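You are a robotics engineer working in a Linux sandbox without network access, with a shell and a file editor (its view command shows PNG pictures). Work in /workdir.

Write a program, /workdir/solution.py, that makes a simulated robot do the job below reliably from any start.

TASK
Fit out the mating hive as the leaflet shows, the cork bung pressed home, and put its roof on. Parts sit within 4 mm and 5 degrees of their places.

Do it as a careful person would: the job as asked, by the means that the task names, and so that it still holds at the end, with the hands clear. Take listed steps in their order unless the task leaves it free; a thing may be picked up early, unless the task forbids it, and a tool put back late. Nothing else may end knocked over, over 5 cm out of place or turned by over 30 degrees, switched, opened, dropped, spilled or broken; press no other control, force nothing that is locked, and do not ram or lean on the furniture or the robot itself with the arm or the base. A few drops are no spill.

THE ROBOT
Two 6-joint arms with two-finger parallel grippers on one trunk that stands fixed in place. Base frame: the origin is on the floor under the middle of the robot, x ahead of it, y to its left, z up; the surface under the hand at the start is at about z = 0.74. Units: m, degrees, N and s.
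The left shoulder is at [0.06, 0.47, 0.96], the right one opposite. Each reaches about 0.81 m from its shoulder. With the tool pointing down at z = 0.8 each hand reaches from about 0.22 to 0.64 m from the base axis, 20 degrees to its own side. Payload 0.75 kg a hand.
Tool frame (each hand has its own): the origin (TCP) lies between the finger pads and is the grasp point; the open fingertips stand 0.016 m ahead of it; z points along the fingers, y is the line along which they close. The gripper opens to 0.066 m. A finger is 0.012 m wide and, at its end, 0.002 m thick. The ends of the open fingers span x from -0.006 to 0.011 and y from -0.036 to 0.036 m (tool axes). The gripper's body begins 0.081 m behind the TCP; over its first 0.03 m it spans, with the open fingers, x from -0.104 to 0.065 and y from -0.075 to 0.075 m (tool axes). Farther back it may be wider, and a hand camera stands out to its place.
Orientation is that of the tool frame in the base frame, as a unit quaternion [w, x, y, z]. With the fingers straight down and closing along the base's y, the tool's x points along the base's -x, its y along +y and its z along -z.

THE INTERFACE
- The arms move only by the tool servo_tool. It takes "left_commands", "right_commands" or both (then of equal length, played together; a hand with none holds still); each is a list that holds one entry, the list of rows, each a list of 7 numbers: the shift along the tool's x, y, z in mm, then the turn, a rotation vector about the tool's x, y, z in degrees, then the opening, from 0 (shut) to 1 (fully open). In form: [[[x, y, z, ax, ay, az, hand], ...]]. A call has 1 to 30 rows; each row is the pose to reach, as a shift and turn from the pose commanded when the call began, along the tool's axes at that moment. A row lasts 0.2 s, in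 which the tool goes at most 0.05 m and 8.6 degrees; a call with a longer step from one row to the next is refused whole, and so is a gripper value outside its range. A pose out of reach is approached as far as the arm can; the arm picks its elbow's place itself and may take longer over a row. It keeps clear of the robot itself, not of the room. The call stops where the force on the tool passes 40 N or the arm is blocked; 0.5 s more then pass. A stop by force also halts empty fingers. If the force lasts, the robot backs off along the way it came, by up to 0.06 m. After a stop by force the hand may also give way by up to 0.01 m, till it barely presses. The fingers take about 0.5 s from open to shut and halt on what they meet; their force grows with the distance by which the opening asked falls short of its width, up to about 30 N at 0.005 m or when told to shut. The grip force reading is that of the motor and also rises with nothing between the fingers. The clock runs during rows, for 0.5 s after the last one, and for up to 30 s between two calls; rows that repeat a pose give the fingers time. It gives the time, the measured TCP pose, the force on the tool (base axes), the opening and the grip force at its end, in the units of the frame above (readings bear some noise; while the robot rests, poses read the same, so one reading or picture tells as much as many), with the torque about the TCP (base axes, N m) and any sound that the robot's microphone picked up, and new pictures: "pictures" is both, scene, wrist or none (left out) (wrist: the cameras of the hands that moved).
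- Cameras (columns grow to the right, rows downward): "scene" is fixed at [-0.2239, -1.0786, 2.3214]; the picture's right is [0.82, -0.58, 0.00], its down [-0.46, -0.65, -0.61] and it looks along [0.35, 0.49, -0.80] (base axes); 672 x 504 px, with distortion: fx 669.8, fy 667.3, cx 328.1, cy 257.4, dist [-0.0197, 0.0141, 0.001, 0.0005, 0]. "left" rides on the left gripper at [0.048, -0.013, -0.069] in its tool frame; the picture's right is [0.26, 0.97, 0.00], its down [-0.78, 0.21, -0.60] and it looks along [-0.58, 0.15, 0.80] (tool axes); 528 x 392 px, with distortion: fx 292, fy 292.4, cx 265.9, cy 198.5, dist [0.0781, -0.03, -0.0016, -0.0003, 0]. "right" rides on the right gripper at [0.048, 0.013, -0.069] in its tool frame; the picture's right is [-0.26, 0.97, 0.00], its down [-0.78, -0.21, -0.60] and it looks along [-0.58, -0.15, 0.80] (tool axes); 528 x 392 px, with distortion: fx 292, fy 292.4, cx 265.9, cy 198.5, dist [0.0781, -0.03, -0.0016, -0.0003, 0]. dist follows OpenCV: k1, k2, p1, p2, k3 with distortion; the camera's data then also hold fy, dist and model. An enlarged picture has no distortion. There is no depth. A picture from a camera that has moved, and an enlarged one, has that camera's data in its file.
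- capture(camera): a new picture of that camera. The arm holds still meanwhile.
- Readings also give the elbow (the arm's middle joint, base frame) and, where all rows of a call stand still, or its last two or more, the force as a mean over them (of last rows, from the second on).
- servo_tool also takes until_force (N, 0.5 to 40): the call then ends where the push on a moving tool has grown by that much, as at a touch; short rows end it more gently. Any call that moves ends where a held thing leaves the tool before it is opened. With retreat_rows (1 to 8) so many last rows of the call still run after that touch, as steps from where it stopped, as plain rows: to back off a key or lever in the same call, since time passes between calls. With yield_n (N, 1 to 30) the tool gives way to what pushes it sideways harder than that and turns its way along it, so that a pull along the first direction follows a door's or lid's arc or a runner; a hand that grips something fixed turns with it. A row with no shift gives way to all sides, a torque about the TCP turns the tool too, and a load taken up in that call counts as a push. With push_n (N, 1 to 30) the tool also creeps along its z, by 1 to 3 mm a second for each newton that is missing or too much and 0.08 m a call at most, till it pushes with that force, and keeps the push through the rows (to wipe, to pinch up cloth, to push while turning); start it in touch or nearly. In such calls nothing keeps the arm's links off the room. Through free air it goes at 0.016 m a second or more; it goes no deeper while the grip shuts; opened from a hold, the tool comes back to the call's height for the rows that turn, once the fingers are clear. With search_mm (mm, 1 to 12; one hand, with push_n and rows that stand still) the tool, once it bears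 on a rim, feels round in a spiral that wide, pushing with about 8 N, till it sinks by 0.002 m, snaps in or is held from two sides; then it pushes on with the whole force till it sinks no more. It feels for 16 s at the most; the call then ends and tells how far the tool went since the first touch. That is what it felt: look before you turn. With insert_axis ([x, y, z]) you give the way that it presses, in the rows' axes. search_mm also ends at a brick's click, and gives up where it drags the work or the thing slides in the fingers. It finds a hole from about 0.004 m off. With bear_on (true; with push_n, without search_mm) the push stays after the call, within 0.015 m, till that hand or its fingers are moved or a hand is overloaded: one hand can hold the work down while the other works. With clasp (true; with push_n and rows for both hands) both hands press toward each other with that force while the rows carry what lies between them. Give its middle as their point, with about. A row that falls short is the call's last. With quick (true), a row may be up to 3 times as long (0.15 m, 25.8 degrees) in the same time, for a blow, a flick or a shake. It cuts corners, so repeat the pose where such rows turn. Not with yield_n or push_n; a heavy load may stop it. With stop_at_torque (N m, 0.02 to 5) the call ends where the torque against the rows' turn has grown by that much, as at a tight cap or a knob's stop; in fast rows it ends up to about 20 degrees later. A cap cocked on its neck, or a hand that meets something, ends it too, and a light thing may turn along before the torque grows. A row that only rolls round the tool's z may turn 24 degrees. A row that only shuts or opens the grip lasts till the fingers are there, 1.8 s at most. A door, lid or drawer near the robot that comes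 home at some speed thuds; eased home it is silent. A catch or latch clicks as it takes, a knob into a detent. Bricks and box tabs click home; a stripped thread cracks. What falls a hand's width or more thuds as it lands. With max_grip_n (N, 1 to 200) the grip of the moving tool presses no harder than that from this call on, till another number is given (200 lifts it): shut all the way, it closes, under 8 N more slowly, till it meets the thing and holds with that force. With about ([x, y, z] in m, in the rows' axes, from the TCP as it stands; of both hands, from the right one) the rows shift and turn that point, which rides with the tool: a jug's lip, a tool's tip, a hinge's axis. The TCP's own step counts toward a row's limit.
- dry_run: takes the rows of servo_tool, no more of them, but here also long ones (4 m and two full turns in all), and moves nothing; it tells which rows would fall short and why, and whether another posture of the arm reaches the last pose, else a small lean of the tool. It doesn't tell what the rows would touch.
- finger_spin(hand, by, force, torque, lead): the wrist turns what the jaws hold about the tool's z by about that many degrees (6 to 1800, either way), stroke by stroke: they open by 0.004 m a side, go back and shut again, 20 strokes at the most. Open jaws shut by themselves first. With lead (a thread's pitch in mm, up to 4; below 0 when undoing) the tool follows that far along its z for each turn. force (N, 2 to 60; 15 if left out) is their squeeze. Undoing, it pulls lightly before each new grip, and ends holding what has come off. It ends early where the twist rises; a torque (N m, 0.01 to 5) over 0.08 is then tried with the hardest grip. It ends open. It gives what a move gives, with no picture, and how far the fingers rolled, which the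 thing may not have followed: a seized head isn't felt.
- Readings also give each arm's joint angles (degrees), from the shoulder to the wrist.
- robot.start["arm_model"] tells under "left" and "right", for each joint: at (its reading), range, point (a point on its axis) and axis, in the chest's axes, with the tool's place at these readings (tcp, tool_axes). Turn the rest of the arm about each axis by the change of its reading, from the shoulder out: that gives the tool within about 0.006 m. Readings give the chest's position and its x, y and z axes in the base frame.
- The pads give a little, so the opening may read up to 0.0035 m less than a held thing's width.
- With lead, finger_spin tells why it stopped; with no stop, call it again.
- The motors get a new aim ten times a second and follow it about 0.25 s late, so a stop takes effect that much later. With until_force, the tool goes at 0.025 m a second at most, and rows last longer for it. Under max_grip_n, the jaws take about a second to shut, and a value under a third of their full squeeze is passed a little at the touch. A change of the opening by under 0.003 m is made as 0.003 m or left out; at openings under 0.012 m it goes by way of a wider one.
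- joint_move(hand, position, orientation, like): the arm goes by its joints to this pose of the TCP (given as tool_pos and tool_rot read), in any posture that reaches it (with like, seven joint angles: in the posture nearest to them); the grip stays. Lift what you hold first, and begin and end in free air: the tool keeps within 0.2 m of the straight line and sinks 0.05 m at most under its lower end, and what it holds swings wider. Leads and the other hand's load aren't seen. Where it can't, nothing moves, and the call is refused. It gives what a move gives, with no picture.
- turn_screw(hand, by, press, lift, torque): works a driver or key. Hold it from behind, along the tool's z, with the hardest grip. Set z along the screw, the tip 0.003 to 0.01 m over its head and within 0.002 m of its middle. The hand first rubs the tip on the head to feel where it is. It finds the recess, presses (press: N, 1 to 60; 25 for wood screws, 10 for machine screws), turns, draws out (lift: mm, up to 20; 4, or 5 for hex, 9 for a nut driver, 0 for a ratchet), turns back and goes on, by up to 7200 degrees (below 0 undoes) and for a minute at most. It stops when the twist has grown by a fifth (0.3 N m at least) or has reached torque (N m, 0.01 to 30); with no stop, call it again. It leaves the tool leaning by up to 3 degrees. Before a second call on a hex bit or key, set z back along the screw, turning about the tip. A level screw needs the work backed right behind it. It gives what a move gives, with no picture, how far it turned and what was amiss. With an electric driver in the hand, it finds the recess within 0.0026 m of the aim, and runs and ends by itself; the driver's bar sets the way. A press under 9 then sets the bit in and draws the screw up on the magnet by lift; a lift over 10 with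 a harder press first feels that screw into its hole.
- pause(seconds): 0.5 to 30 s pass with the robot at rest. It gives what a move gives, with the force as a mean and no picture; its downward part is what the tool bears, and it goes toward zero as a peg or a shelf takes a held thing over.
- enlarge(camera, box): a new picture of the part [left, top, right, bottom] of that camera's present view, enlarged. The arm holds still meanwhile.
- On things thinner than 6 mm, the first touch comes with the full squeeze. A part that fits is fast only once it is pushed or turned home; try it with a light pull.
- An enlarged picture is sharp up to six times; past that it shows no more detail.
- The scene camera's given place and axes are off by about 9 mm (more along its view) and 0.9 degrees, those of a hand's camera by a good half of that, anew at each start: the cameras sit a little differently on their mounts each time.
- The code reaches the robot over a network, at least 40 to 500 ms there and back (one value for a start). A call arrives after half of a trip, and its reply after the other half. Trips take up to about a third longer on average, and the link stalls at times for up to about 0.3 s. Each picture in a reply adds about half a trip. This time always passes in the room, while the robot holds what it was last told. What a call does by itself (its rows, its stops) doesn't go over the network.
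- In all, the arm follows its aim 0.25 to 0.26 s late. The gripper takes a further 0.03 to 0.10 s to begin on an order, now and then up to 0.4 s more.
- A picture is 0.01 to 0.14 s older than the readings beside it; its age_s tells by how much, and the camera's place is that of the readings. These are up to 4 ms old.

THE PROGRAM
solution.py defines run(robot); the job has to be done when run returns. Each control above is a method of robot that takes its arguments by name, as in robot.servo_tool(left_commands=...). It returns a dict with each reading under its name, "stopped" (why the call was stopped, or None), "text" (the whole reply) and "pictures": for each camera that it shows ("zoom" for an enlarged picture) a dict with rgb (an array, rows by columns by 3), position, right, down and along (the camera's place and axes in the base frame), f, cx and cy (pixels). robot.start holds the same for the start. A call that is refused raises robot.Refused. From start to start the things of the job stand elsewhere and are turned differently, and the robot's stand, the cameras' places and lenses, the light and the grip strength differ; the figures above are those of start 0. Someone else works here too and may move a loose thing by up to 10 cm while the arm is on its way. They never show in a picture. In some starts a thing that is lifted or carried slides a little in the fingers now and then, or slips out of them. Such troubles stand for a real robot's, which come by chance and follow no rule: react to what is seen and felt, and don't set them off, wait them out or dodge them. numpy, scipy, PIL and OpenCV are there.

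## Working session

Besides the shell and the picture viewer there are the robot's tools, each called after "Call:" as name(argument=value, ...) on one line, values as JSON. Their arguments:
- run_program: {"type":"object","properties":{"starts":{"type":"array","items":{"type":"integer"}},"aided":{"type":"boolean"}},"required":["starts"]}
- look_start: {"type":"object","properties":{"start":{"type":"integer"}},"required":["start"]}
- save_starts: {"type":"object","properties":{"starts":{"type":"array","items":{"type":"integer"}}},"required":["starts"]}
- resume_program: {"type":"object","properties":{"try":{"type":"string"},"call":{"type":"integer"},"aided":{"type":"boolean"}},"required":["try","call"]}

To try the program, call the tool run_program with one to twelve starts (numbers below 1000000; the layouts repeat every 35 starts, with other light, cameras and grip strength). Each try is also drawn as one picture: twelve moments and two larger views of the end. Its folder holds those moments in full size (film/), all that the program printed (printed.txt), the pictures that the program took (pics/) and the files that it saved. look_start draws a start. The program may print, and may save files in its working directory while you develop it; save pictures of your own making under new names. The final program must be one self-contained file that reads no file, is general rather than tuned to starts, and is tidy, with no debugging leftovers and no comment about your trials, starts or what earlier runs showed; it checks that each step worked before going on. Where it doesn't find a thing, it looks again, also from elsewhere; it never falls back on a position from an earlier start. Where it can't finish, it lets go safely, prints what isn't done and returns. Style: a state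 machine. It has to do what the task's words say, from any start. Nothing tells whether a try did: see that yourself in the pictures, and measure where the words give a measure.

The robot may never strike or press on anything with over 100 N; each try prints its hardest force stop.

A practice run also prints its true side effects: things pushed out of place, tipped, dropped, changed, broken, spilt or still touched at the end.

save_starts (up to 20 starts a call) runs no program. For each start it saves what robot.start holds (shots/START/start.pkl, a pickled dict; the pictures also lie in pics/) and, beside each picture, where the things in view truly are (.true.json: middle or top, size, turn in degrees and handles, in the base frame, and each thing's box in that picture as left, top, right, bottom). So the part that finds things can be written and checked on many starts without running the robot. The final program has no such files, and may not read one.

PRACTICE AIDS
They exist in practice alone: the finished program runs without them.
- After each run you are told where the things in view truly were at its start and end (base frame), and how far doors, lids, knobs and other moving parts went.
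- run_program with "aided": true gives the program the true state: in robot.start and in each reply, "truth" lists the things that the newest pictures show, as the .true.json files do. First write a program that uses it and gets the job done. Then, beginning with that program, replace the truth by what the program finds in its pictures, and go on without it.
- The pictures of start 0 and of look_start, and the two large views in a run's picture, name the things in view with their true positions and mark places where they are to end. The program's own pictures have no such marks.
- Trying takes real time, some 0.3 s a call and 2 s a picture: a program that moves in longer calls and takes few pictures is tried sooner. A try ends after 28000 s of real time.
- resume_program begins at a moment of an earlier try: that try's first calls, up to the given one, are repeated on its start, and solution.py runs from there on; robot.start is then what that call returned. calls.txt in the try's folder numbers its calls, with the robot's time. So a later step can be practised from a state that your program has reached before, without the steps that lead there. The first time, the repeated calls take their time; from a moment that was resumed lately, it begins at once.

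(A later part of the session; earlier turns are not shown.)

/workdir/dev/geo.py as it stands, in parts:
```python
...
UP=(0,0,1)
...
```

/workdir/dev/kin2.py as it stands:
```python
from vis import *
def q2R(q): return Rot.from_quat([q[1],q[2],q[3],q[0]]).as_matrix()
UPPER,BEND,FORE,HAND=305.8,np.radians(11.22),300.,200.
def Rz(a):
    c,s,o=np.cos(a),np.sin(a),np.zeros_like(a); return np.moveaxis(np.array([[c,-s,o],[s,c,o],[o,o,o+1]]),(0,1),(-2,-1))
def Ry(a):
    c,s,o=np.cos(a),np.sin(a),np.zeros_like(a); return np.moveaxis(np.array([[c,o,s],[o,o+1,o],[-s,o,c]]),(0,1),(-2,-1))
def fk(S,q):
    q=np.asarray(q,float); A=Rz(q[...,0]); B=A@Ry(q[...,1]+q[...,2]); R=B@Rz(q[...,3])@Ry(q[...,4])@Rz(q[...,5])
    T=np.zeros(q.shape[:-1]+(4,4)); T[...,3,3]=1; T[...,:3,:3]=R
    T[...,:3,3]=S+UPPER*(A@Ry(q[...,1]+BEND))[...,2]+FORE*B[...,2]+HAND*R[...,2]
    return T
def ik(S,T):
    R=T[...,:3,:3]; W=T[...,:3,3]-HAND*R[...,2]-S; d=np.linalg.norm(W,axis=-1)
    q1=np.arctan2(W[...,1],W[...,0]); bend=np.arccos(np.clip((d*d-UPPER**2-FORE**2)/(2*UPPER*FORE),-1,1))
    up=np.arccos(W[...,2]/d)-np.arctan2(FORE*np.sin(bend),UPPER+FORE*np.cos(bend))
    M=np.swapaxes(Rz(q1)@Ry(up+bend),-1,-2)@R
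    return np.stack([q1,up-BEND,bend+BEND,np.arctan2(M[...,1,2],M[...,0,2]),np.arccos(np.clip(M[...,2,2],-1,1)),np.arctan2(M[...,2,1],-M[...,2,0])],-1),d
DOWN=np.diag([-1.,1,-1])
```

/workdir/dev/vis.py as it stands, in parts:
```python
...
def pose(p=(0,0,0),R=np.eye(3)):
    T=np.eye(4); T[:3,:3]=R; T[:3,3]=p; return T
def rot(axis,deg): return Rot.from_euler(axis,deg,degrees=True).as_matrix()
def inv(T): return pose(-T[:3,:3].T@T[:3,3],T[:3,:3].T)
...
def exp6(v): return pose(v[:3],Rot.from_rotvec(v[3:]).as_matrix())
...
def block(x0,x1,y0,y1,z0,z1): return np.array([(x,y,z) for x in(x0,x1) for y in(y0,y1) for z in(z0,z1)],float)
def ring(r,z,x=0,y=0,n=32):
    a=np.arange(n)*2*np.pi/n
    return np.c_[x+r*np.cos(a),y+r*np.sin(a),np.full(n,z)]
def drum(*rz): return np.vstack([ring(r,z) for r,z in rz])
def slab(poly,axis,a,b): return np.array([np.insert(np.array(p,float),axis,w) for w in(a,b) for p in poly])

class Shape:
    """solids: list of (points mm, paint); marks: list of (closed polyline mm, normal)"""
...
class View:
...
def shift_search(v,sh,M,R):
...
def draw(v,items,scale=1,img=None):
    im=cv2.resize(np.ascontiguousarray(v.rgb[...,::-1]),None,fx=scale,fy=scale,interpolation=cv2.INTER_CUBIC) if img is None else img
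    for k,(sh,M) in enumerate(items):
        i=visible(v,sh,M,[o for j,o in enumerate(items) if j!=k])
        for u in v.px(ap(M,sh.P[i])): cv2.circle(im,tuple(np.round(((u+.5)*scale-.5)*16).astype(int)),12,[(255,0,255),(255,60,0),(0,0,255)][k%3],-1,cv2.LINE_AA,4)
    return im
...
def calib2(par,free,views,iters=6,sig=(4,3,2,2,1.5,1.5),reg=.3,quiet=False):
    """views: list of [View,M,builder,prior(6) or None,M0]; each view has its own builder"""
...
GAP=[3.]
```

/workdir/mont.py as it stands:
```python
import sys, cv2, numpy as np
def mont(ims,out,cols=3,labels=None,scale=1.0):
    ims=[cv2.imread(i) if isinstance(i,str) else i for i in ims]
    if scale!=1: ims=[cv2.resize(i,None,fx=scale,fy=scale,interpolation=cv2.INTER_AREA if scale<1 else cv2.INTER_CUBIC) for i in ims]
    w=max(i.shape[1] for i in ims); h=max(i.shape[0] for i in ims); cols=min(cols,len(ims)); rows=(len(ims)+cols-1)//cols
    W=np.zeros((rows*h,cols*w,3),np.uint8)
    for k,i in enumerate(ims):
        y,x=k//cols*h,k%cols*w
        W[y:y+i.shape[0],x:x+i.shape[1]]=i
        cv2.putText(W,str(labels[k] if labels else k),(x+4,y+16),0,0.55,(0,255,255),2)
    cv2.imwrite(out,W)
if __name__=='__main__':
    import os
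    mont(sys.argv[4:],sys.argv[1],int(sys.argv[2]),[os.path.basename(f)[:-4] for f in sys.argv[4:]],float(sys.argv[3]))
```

View /workdir/pics/a.png

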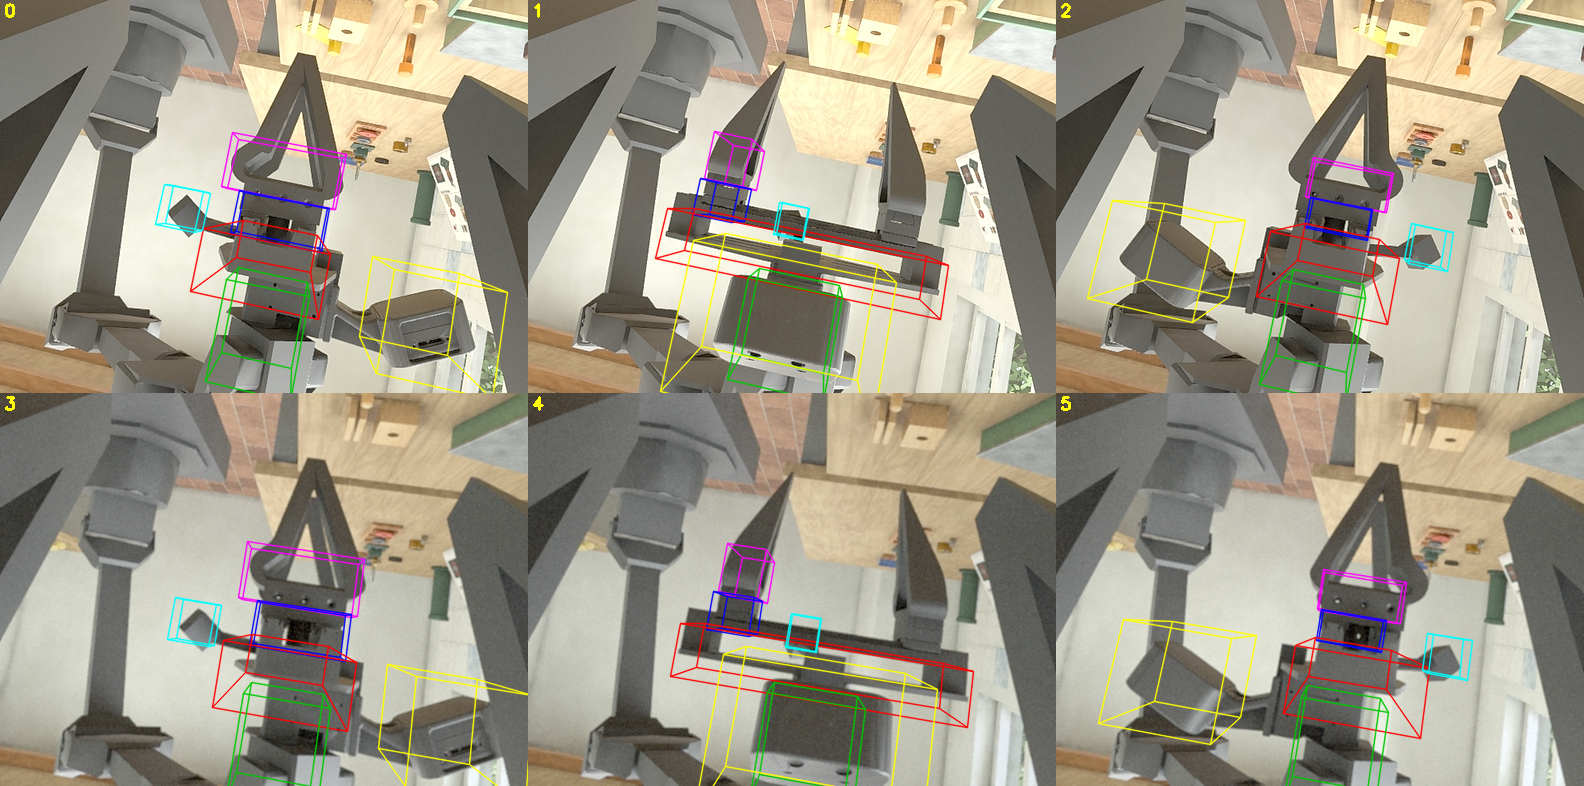

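```bash
cd /workdir
cd dev && cat >> geo.py <<'E'
def circ(r,z,x=0,y=0): return (ring(r,z,x,y),UP)
def oct_(X,Y,c): return [(X,Y-c),(X-c,Y),(c-X,Y),(-X,Y-c),(-X,c-Y),(c-X,-Y),(X-c,-Y),(X,c-Y)]
def rrect(X,Y,r,n=6):
    return [((X-r)*np.sign(np.cos(a0+.7))+r*np.cos(a),(Y-r)*np.sign(np.sin(a0+.7))+r*np.sin(a)) for a0 in np.arange(4)*np.pi/2 for a in a0+np.linspace(0,np.pi/2,n)]
FEEDER=dict(X=27,Y=56,H=44,r=4.5,w=3,d=1.5,dz=43.5)
def feeder(p):
    globals().update(p); S=[(slab(rrect(X,Y,r),2,0,3),'w'),(block(w-X,X-w,-d,d,3,dz),'w')]
    R=rrect(X,Y,r)
    for s in(-1,1):
        S+=[(block(s*(X-w),s*X,r-Y,Y-r,3,H),'w'),(slab([q for q in R if q[1]*s>Y-w]+[(X-.3,s*(Y-w)),(.3-X,s*(Y-w))],2,3,H),'w')]
    return S,[]
FLOAT=dict(R=22,h=6,c=1,r=6.5,H=36,c2=1.5)
def floatp(p):
    globals().update(p); return [(drum((R-c,0),(R,c),(R,h-c),(R-c,h)),'w'),(drum((r,h),(r,H-c2),(r-c2,H)),'w')],[]
CAGE=dict(r=7,h=47,R=11,H=67,c=2)
def cage(p):
    globals().update(p); return [(drum((r,0),(r,h)),'o'),(drum((R,h),(R,H-c),(R-c,H)),'c')],[]
CORK=dict(r=11,h=8,R=15,H=22,c=2)
def cork(p):
    globals().update(p); return [(drum((r-1,0),(r,h)),'o'),(drum((R,h),(R,H-c),(R-c,H)),'c')],[]
CROWN=dict(X=103,Y=64.5,h=6,hx=7,hy=20,hc=0,H=24,bx=68,br=11,sx=-62,sr=8,c=1)
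def handle(x,y,z0,z1,c): return np.vstack([slab(oct_(x,y,c),2,z0,z1-c),block(c-x,x-c,c-y,y-c,z1-c,z1)[1::2]])
def crown(p):
    globals().update(p); return [(block(-X,X,-Y,Y,0,h),'wood'),(block(hc-hx,hc+hx,-hy,hy,h,H),'dark')],[circ(br,h,bx),circ(sr,h,sx)]
ROOF=dict(X=120.5,Y=82,h0=38,h=42,sx=115,sy=76.5,hx=25,hy=8,H=62)
def roof(p):
    globals().update(p); return [(block(-X,X,-Y,Y,h0,h),'grey'),(block(-sx,sx,-sy,sy,0,h0),'green'),(block(-hx,hx,-hy,hy,h,H),'dark')],[]
SLIDE=dict(X=25,L=84,t=3,c=3,c2=3,tx=8,t0=64,t1=80,D=26,s0=5,s1=22,sx=15)
def slide(p):
    globals().update(p)
    return [(slab([(c-X,0),(X-c,0),(X,c2),(X,L),(-X,L),(-X,c2)],1,-t,0),'y'),(block(-tx,tx,-D,-t,t0,t1),'y')],[]
FRAME=dict(bw=8,bl=64.5,bh=12,fw=5,fl=50,fh=100,fs=5)
def frame(p):
    globals().update(p)
    return [(block(-bw,bw,-bl,bl,-bh,0),'w'),(block(-fw,fw,-fl,fl,-fh,fs-fh),'w'),(block(-1,1,fs-fl,fl-fs,fs-fh,-bh),'wax')]+[(block(-fw,fw,s*(fl-fs),s*fl,fs-fh,-bh),'w') for s in(-1,1)],[]
EXCL=dict(ew=1.5,el=56,eh=109)
STAND=dict(SX=100,SY=69.5,SH=124.5,so=3.8,si=57.5,nb=112,nw=9,rb=100,base=4,BY=69.5,BX=100,pw=12,py0=57.5,py1=69.5,ch=2.6,top=124,pitch=50)
def stand(p):
    globals().update(p); yi=SY-so; S=[(block(-BX,BX,-BY,BY,0,base),'w')]
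    e=[-SX]+[pitch*(k-1.5)+u*nw for k in range(4) for u in(-1,1)]+[SX]
    for s in(-1,1):
        S+=[(block(-SX,SX,s*yi,s*SY,rb,SH),'w'),(block(-SX,SX,s*si,s*yi,rb,nb),'w')]
        for k in range(5):
            a,b=e[2*k],e[2*k+1]
            S.append((slab([(a,nb),(b,nb)]+([(b,top-ch),(b-ch,top)] if k<4 else [(b,top)])+([(a+ch,top),(a,top-ch)] if k else [(a,top)]),1,s*si,s*yi),'w'))
        for u in(-1,1): S.append((block(u*(SX-pw),u*SX,s*py0,s*py1,base,rb),'w'))
    return S,[]
def fullstand(p):
    S,_=stand(p); F,_=frame(p)
    for k in range(4):
        o=np.array([pitch*(k-1.5),0,nb+bh])
        S+=[(a+o,'f') for a,_ in F] if k<3 else [(F[0][0]+o,'d'),(block(-ew,ew,-el,el,-eh,-bh)+o,'g')]
    return S,[]
BLOCK=dict(X=40,Y=50,b=3,H=35,y0=0,y1=50,g=3.5,jw=10,jc=-25,jh=30,hy=25,hr=8,jx=40,bx=40)
def slotblock(p):
    globals().update(p)
    return [(block(-X,X,-Y,Y,0,b),'w'),(block(-bx,bx,y0,y1,b,H),'w')]+[(block(-jx,jx,jc+s*g,jc+s*(g+jw),b,jh),'w') for s in(-1,1)],[circ(hr,H,0,hy)]
E
cat > c10.py <<'E'
import pickle,sys,glob; sys.path.append('..')
from kin2 import *
import geo
from geo import *
from mont import mont
GAP[0]=1.5
def load(name,runs='../runs/010_*/log.pkl'):
    return [(View(e['pic']),e['thing']) for f in sorted(glob.glob(runs)) for e in pickle.load(open(f,'rb')) if e['kind']=='pic' and e['tag']==name]
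def work(name,b,par,free,posef=truth_pose,R=110,skip=(),pr=(6,6,6,.03,.03,.03),sg=((8,6,4,3),(4,3,2,2,1.5,1.5))):
    views=[]; sh=Shape(*b(par))
    for k,(v,t) in enumerate(load(name)):
        if k in skip: continue
        M=shift_search(v,sh,inv(v.T)@posef(t),R); views.append([v,M,b,pr,M])
    calib2(par,[],views,4,sg[0],quiet=True); 
    for s in sg: calib2(par,free,views,len(s),s)
    sh=Shape(*b(par)); return [draw(v,[(sh,M)]) for v,M,*_ in views]
if __name__=='__main__':
    ims=work('syrup feeder',feeder,FEEDER,['H','r','w','d','dz','X'])
    ims+=work('feeder float',floatp,FLOAT,['h','c','r','H','c2'],R=150)
    ims+=work('queen cage',cage,CAGE,['r','h','R','c'],R=150)
    ims+=work('cork bung',cork,CORK,['h','c'],R=190)
    mont(ims,'../pics/a.png',4,None,.75)
    for n in('entrance slide','slotted block'): print([t for v,t in load(n)][::2])
E
python3 c10.py
```

```text
H=42.0(0.2) r=3.4(0.1) w=2.8(0.1) d=1.9(0.1) dz=42.0(0.2) X=26.9(0.1) inl 0.84
H=42.0(0.2) r=3.7(0.2) w=2.8(0.1) d=1.9(0.1) dz=42.0(0.3) X=26.9(0.1) inl 0.86
h=7.0(0.2) c=1.0(0.1) r=7.0(0.0) H=35.1(0.3) c2=2.0(0.1) inl 0.93
h=7.0(0.2) c=1.0(0.1) r=7.0(0.0) H=35.1(0.3) c2=2.0(0.1) inl 0.94
r=6.7(0.1) h=48.0(0.4) R=10.8(0.1) c=1.9(0.1) inl 0.84
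r=6.8(0.1) h=49.7(0.2) R=10.8(0.1) c=2.0(0.1) inl 0.96
h=5.9(0.2) c=2.0(0.1) inl 0.92
h=6.0(0.2) c=2.0(0.1) inl 0.93
[{'name': 'entrance slide', 'centre': [0.332, -0.293, 0.744], 'size': [0.05, 0.026, 0.084], 'yaw': -74.0, 'tilt': 71, 'foot_top_z': [0.719, 0.77]}, {'name': 'entrance slide', 'centre': [0.319, -0.575, 0.753], 'size': [0.05, 0.026, 0.084], 'yaw': -129.0, 'tilt': 90, 'foot_top_z': [0.74, 0.765]}]
[{'name': 'slotted block', 'centre': [0.405, -0.455, 0.757], 'size': [0.08, 0.1, 0.035], 'yaw': -90.0, 'tilt': 0, 'foot_top_z': [0.74, 0.775]}, {'name': 'slotted block', 'centre': [0.33, -0.465, 0.757], 'size': [0.08, 0.1, 0.035], 'yaw': -92.0, 'tilt': 0, 'foot_top_z': [0.74, 0.775]}]
```

View /workdir/pics/a.png

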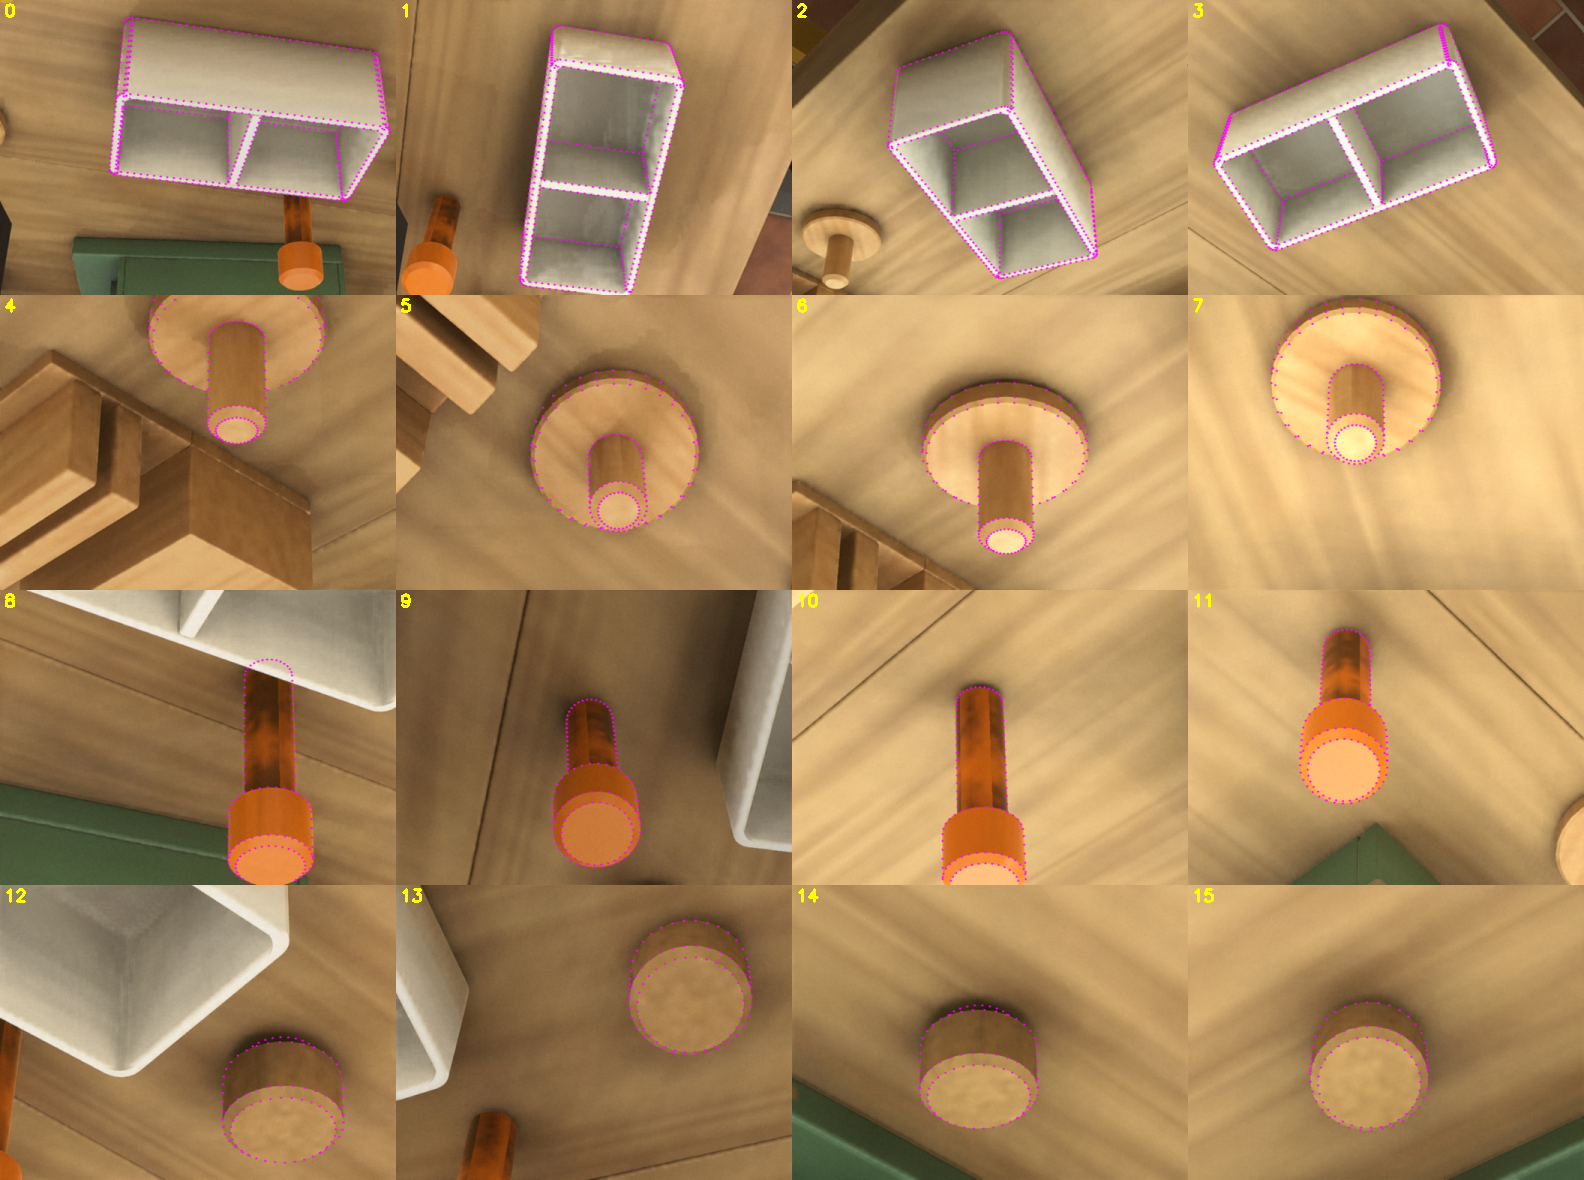

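```bash
cd /workdir/dev && cat > c11.py <<'E'
from c10 import *
def slidepose(t):
    # truth: centre of bounding box, yaw, tilt
    best=None
    if t['tilt']==90: R=rot('z',t['yaw'])@rot('x',-90)
    else: R=rot('z',t['yaw'])@rot('x',t['tilt'])
    return pose(np.array(t['centre'])*1000,R)@pose((0,13,-42))
ims=work('crown board',crown,CROWN,['h','hx','hy','hc','H','bx','br','sx','sr'],skip=(5,))
ims+=work('hive roof',roof,ROOF,['h0','h','sx','sy','hx','hy','Y'])
ims+=work('entrance slide',slide,SLIDE,['t','c','c2','tx','t0','t1','D','X'],slidepose,R=150)
mont(ims,'../pics/a.png',4,None,.75)
E
python3 c11.py
```

```text
h=0.1(0.2) hx=7.1(0.1) hy=20.9(0.1) hc=0.2(0.2) H=17.0(0.3) bx=67.5(0.2) br=11.6(0.1) sx=-62.0(0.2) sr=7.6(0.1) inl 0.94
h=0.1(0.2) hx=7.3(0.1) hy=20.8(0.2) hc=-0.0(0.2) H=17.3(0.3) bx=67.5(0.2) br=11.6(0.1) sx=-62.0(0.2) sr=7.6(0.1) inl 0.94
h0=36.5(0.2) h=40.9(0.2) sx=117.8(0.2) sy=78.1(0.2) hx=28.7(0.1) hy=6.9(0.1) Y=81.8(0.1) inl 0.88
h0=36.5(0.2) h=40.9(0.2) sx=118.3(0.3) sy=78.0(0.2) hx=28.8(0.2) hy=6.9(0.1) Y=81.7(0.2) inl 0.88
t=2.4(0.1) c=3.0(0.7) c2=2.9(0.6) tx=7.6(0.1) t0=66.8(0.2) t1=82.9(0.2) D=24.7(0.2) X=24.8(0.1) inl 0.91
t=2.2(0.1) c=3.0(0.8) c2=2.8(0.7) tx=7.6(0.1) t0=66.9(0.2) t1=82.9(0.2) D=24.6(0.2) X=24.8(0.1) inl 0.88
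```

View /workdir/pics/a.png

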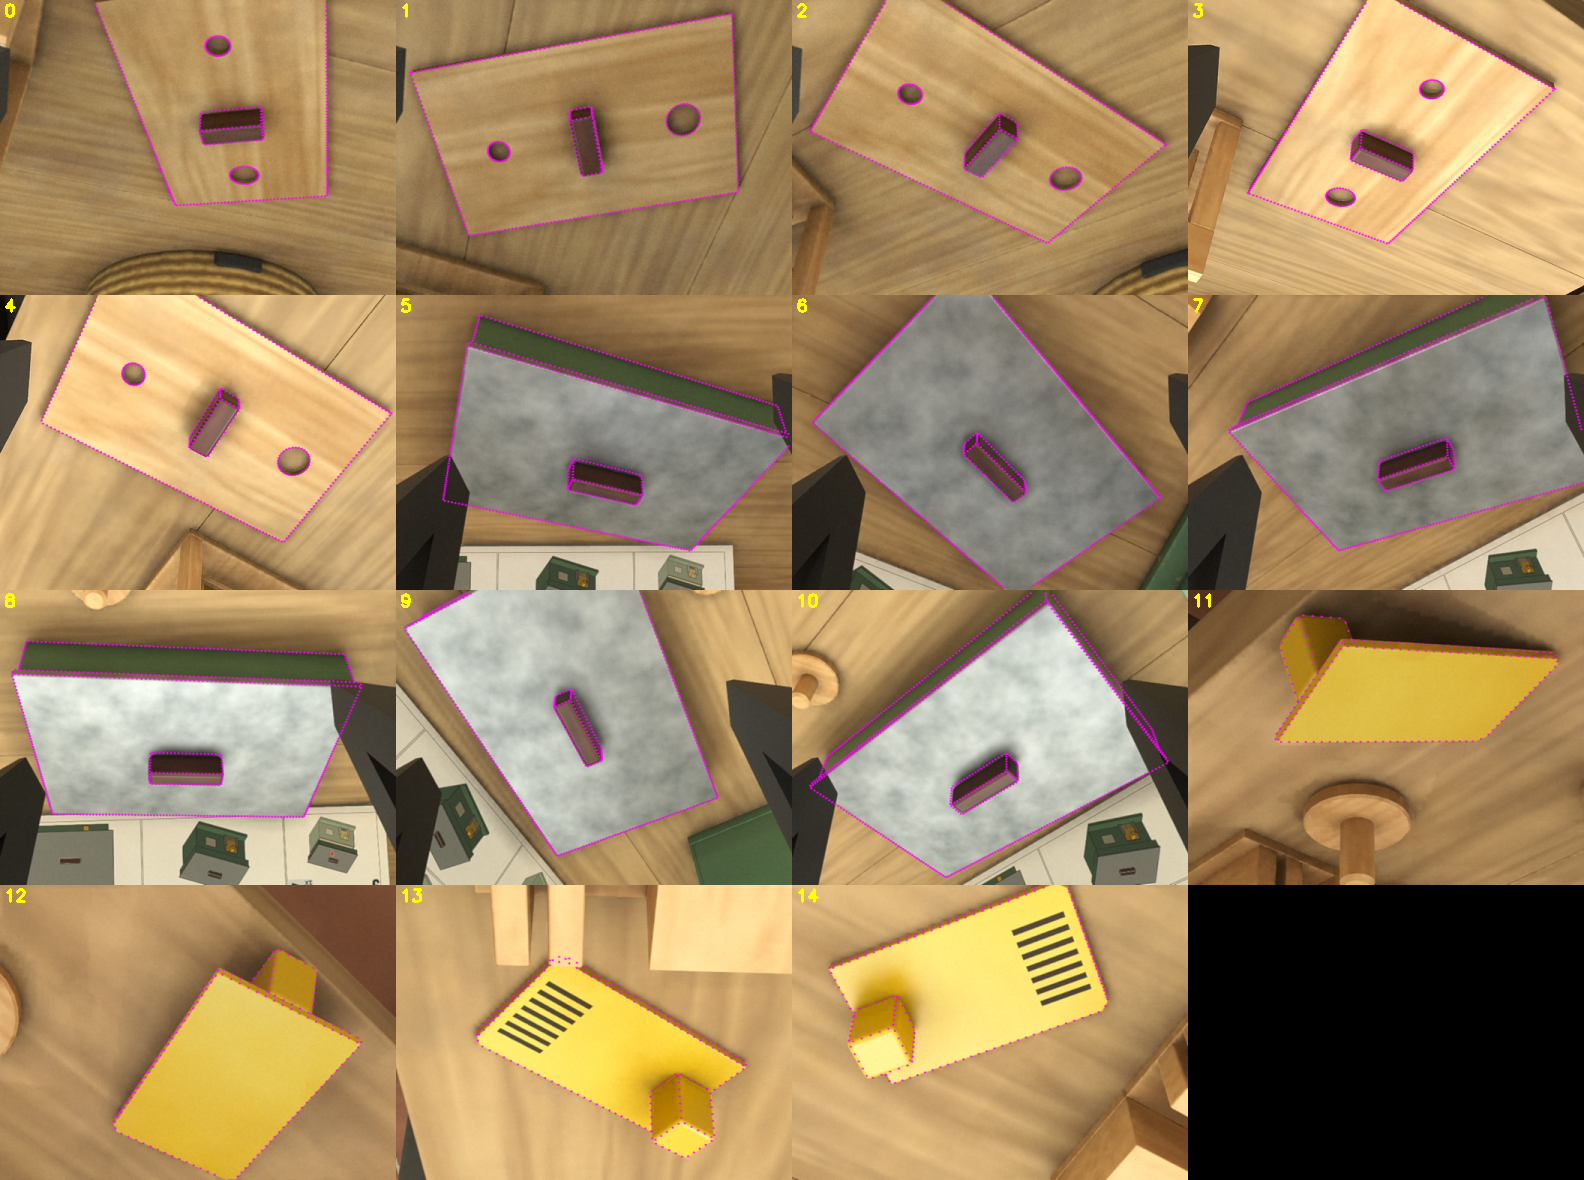

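```bash
cd /workdir/dev && cat > c12.py <<'E'
from c10 import *
P={**STAND,**FRAME,**EXCL}
ims=work('frame stand',fullstand,P,['SX','SH','so','si','nb','nw','rb','base','BY','BX','pw','py0','py1','top','bw','bl','bh','fw','fl','fh','fs','el'],R=70)
BLOCK.update(y0=5,y1=50,hy=27)
ims2=work('slotted block',slotblock,BLOCK,['b','y0','y1','g','jw','jc','jh','hy','hr','jx','bx'],R=120)
mont(ims+ims2[1:],'../pics/a.png',3,None,1)
E
python3 c12.py
```

```text
SX=99.8(0.1) SH=123.7(0.3) so=4.0(0.1) si=57.4(0.1) nb=111.6(0.4) nw=8.8(0.1) rb=94.2(0.3) base=7.7(0.4) BY=69.2(0.1) BX=99.6(0.1) pw=14.8(0.1) py0=58.3(0.2) py1=69.3(0.1) top=123.8(0.4) bw=7.9(0.0) bl=64.3(0.1) bh=11.1(0.1) fw=5.5(0.1) fl=48.6(0.1) fh=100.7(0.3) fs=5.4(0.1) el=56.1(0.2) inl 0.88
SX=99.9(0.1) SH=123.8(0.4) so=4.0(0.1) si=57.5(0.1) nb=111.7(0.4) nw=8.9(0.1) rb=94.3(0.4) base=7.7(0.4) BY=69.2(0.1) BX=99.7(0.1) pw=14.8(0.1) py0=58.2(0.2) py1=69.2(0.1) top=123.9(0.4) bw=7.9(0.0) bl=64.3(0.1) bh=11.1(0.1) fw=5.6(0.1) fl=48.7(0.1) fh=100.5(0.3) fs=5.4(0.1) el=56.1(0.2) inl 0.88
b=4.3(0.2) y0=1.3(0.1) y1=47.0(0.3) g=2.6(0.0) jw=9.3(0.1) jc=-28.7(0.1) jh=34.6(0.2) hy=26.4(0.2) hr=8.4(0.1) jx=39.9(0.1) bx=40.1(0.1) inl 0.87
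b=4.5(0.2) y0=1.4(0.2) y1=47.2(0.3) g=2.6(0.0) jw=9.3(0.1) jc=-28.6(0.1) jh=34.6(0.2) hy=26.6(0.2) hr=8.4(0.1) jx=39.9(0.1) bx=40.0(0.1) inl 0.89
```

View /workdir/pics/a.png

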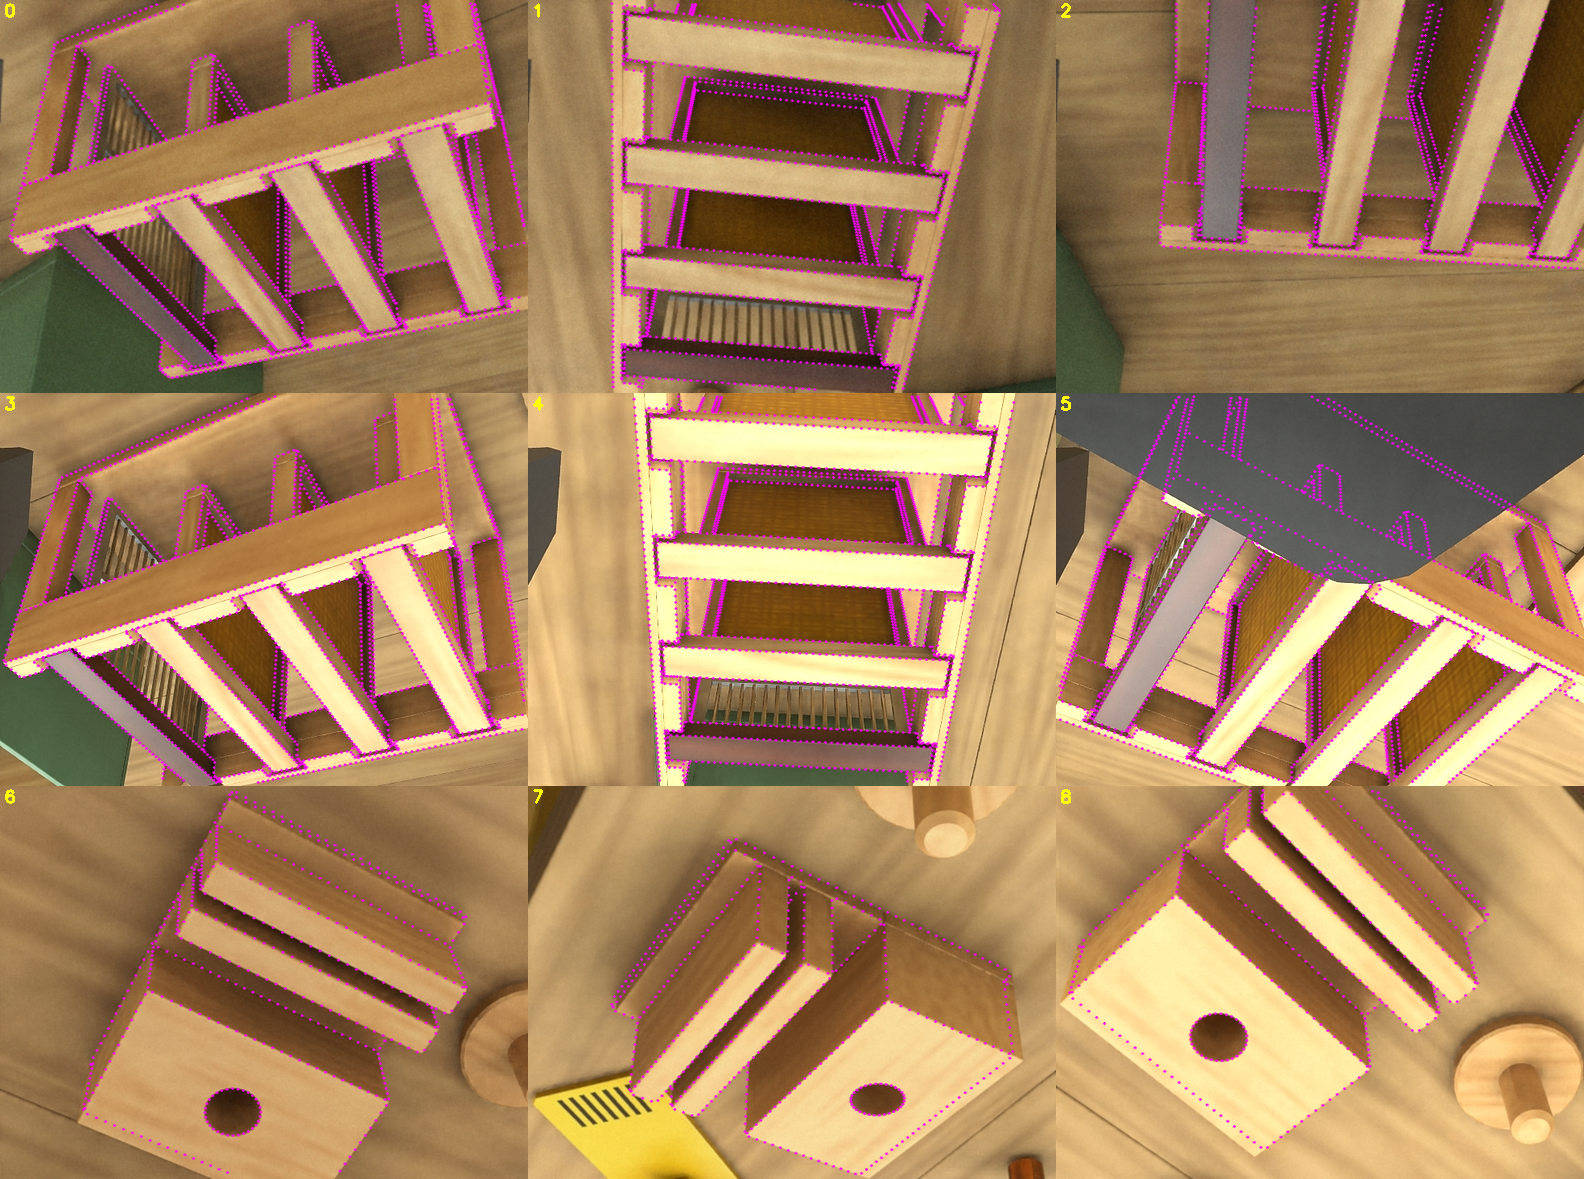

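```bash
cd /workdir
cd dev && cat > c13.py <<'E'
import pickle,numpy as np
from kin2 import *
np.set_printoptions(precision=3,suppress=True,linewidth=200)
SS={'left':np.array([60,470,960.]),'right':np.array([60,-470,960.])}
X={(8,'left'):[12.77,-16.05,7.26,-1.62,-1.31,-0.08],(8,'right'):[15.06,13.11,6.33,1.23,-1.5,-0.05],(11,'left'):[15.59,-15.29,6.72,-1.42,-1.44,-0.03],(11,'right'):[11.16,14.84,8.13,1.54,-1.14,0.13]}
def J(S,q):
    T=fk(S,q); out=[]
    for j in range(6):
        T2=fk(S,q+np.eye(6)[j]*1e-6); out.append(np.r_[(T2[:3,3]-T[:3,3])/1e-3,Rot.from_matrix(T2[:3,:3]@T[:3,:3].T).as_rotvec()/1e-6])
    return np.array(out)
for (k,s),x in X.items():
    L=[e for e in pickle.load(open(f'../runs/010_start{k}/log.pkl','rb')) if e['kind']=='go' and e['side']==s][:98]
    S=SS[s]; C=fk(S,np.array([e['qc'] for e in L])); q=np.array([e['q'] for e in L]); x=np.array(x)
    c=ik(S,exp6(np.r_[x[:3],x[3:6]/100])@C)[0]; d=np.degrees(c-q)
    tau=np.array([J(S,e['q'])@np.r_[e['r'][s+'_wrist_force'],e['r'][s+'_wrist_torque']] for e in L])
    print(k,s,'tau sd',tau.std(0),'p5',np.percentile(tau,5,axis=0),'p95',np.percentile(tau,95,axis=0))
    for j in range(6):
        A=np.c_[tau[:,j],np.ones(len(d))]
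        if j in(1,2): A=np.c_[A,np.sin(q[:,1]+q[:,2])] if j==2 else np.c_[A,np.sin(q[:,1]+.2),np.sin(q[:,1]+q[:,2])]
        w=np.linalg.lstsq(A,d[:,j],rcond=None)[0]; print('   J%d'%(j+1),w,'res %.3f'%(d[:,j]-A@w).std(),'of %.3f'%d[:,j].std())
E
python3 c13.py
```

```text
8 left tau sd [0.374 1.486 3.223 0.164 1.91  0.034] p5 [-0.599 -2.047 -4.344 -0.248 -2.98  -0.05 ] p95 [0.665 2.698 4.591 0.26  2.829 0.057]
   J1 [-0.232  0.02 ] res 0.168 of 0.189
   J2 [-0.222  0.582 -0.904 -1.354] res 0.871 of 0.944
   J3 [-0.132  0.299 -0.793] res 0.241 of 0.488
   J4 [-0.377  0.015] res 0.188 of 0.198
   J5 [-0.007  0.126] res 0.287 of 0.287
   J6 [-1.631  0.014] res 0.197 of 0.205
8 right tau sd [0.308 1.674 3.233 0.156 1.832 0.038] p5 [-0.485 -2.108 -4.371 -0.26  -2.915 -0.067] p95 [0.464 3.175 4.774 0.255 2.684 0.062]
   J1 [-0.303  0.013] res 0.171 of 0.195
   J2 [-0.231  1.387 -0.042 -2.514] res 0.866 of 0.957
   J3 [-0.138  1.521 -2.173] res 0.271 of 0.530
   J4 [-0.269 -0.003] res 0.168 of 0.173
   J5 [0.037 0.228] res 0.267 of 0.276
   J6 [-0.196 -0.011] res 0.181 of 0.182
11 left tau sd [0.323 1.451 2.792 0.177 1.735 0.039] p5 [-0.539 -1.729 -4.11  -0.29  -2.738 -0.058] p95 [0.512 2.959 4.15  0.296 2.582 0.067]
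   J1 [-0.297 -0.03 ] res 0.170 of 0.195
   J2 [-0.302  2.54  -0.931 -3.17 ] res 0.841 of 0.998
   J3 [-0.126  0.682 -1.42 ] res 0.271 of 0.447
   J4 [-0.266 -0.013] res 0.177 of 0.183
   J5 [-0.007  0.156] res 0.335 of 0.335
   J6 [-1.747  0.032] res 0.229 of 0.239
11 right tau sd [0.398 1.207 3.088 0.162 1.869 0.038] p5 [-0.671 -1.463 -4.037 -0.277 -2.775 -0.066] p95 [0.522 2.532 4.276 0.252 2.718 0.06 ]
   J1 [-0.304 -0.028] res 0.157 of 0.198
   J2 [-0.137  0.252 -0.94  -1.017] res 0.875 of 0.909
   J3 [-0.127  1.407 -2.064] res 0.224 of 0.454
   J4 [-0.314 -0.002] res 0.212 of 0.218
   J5 [-0.013  0.315] res 0.273 of 0.274
   J6 [-1.836 -0.034] res 0.246 of 0.256
```

```bash
cd /workdir/dev && cat > c14.py <<'E'
import pickle,numpy as np
from kin2 import *
from scipy.optimize import least_squares
np.set_printoptions(precision=2,suppress=True,linewidth=160)
SS={'left':np.array([60,470,960.]),'right':np.array([60,-470,960.])}
for a,(k,s) in enumerate([(8,'left'),(8,'right'),(11,'left'),(11,'right')]):
    L=[e for e in pickle.load(open(f'../runs/010_start{k}/log.pkl','rb')) if e['kind']=='go' and e['side']==s][:98]
    S=SS[s]; C=fk(S,np.array([e['qc'] for e in L])); qr=np.array([e['q'] for e in L]); q=np.degrees(qr); q0=np.degrees([e['q0'] for e in L])
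    use=np.array([e['tag']=='small' for e in L]); big=np.array([e['tag']=='big' for e in L]); n=np.array([e['n'] for e in L])
    g3=np.sin(qr[:,1]+qr[:,2]); g2=np.sin(qr[:,1]+BEND); g5=np.sin(qr[:,1]+qr[:,2]+qr[:,4])
    def qc(x): return np.degrees(ik(S,exp6(np.r_[x[:3],x[3:6]/100])@C)[0])
    def res(x):
        c=qc(x); o=np.zeros(len(c)); b=np.c_[o,x[6]+x[15]*(g2-.5),x[7]+o,o,x[8]+x[17]*g5,o]; w=x[9:15]+np.c_[o,x[16]*(g2-.5),o,o,o,o]
        return (np.clip(c-q0,b-w,b+w)-(c-q))
    r=least_squares(lambda x:res(x)[use].ravel(),np.r_[np.zeros(9),.3,1.3,.8,.2,.4,.2,0,0,0],loss='soft_l1',f_scale=.1)
    R=res(r.x); print(k,s,r.x[6:],R[use].std(0),'g2',g2.min(),g2.max())
    d=np.sign(q-q0)*(np.abs(q-q0)>.2)
    for nm,m in [('n%d'%j,use&(n==j)) for j in(1,2,3)]+[('big',big)]: print('   ',nm,'overshoot',(R*d)[m].sum(0)/np.abs(d)[m].sum(0))
    T=fk(S,qr+np.radians(-R)); print('   tcp scatter',(T[:,:3,3]-fk(S,qr)[:,:3,3])[use].std(0))
E
python3 c14.py
```

```text
8 left [-1.45 -0.46  0.14  0.17  1.27  0.5   0.15  0.23  0.08 -1.35  0.76  0.15] [0.1  0.11 0.2  0.14 0.23 0.18] g2 0.021137919922858073 0.6050566018405364
    n1 overshoot [0.06 0.1  0.05 0.06 0.03 0.07]
    n2 overshoot [ 0.02  0.   -0.04  0.02  0.06  0.09]
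    n3 overshoot [ 0.02 -0.02  0.09  0.08  0.12  0.04]
    big overshoot [-0.01  0.31 -0.13  0.05 -0.1  -0.16]
   tcp scatter [0.71 0.59 0.95]
8 right [-1.4  -0.4   0.02  0.21  1.19  0.52  0.13  0.2   0.1  -1.22  0.6  -0.13] [0.09 0.13 0.22 0.13 0.2  0.15] g2 0.04408911713437397 0.6162982617847792
    n1 overshoot [ 0.01 -0.08 -0.02 -0.01  0.06  0.08]
    n2 overshoot [ 0.03  0.07 -0.04  0.04  0.02  0.08]
    n3 overshoot [0.05 0.01 0.07 0.05 0.05 0.03]
    big overshoot [ 0.12  0.27 -0.19  0.14 -0.12 -0.01]
   tcp scatter [0.79 0.55 0.95]
11 left [-1.25 -0.53  0.03  0.2   1.19  0.4   0.14  0.29  0.17 -1.15  0.59 -0.23] [0.11 0.14 0.2  0.14 0.2  0.19] g2 0.06292421581037398 0.621824907673908
    n1 overshoot [ 0.05 -0.03 -0.05  0.03 -0.01  0.01]
    n2 overshoot [ 0.07 -0.03  0.02  0.06  0.05  0.14]
    n3 overshoot [0.06 0.09 0.04 0.02 0.07 0.  ]
    big overshoot [ 0.02  0.26 -0.3   0.14 -0.03  0.11]
   tcp scatter [0.81 0.66 0.85]
11 right [-1.4  -0.45  0.21  0.19  1.12  0.47  0.14  0.23  0.18 -1.17  0.6   0.2 ] [0.1  0.13 0.16 0.17 0.18 0.19] g2 0.049531378798991985 0.6403819778802464
    n1 overshoot [-0.01  0.05  0.05 -0.03 -0.03 -0.02]
    n2 overshoot [0.06 0.08 0.01 0.04 0.   0.07]
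    n3 overshoot [ 0.03 -0.    0.07  0.06  0.04  0.16]
    big overshoot [-0.08  0.22 -0.03  0.06 -0.02 -0.05]
   tcp scatter [0.59 0.66 1.11]
```

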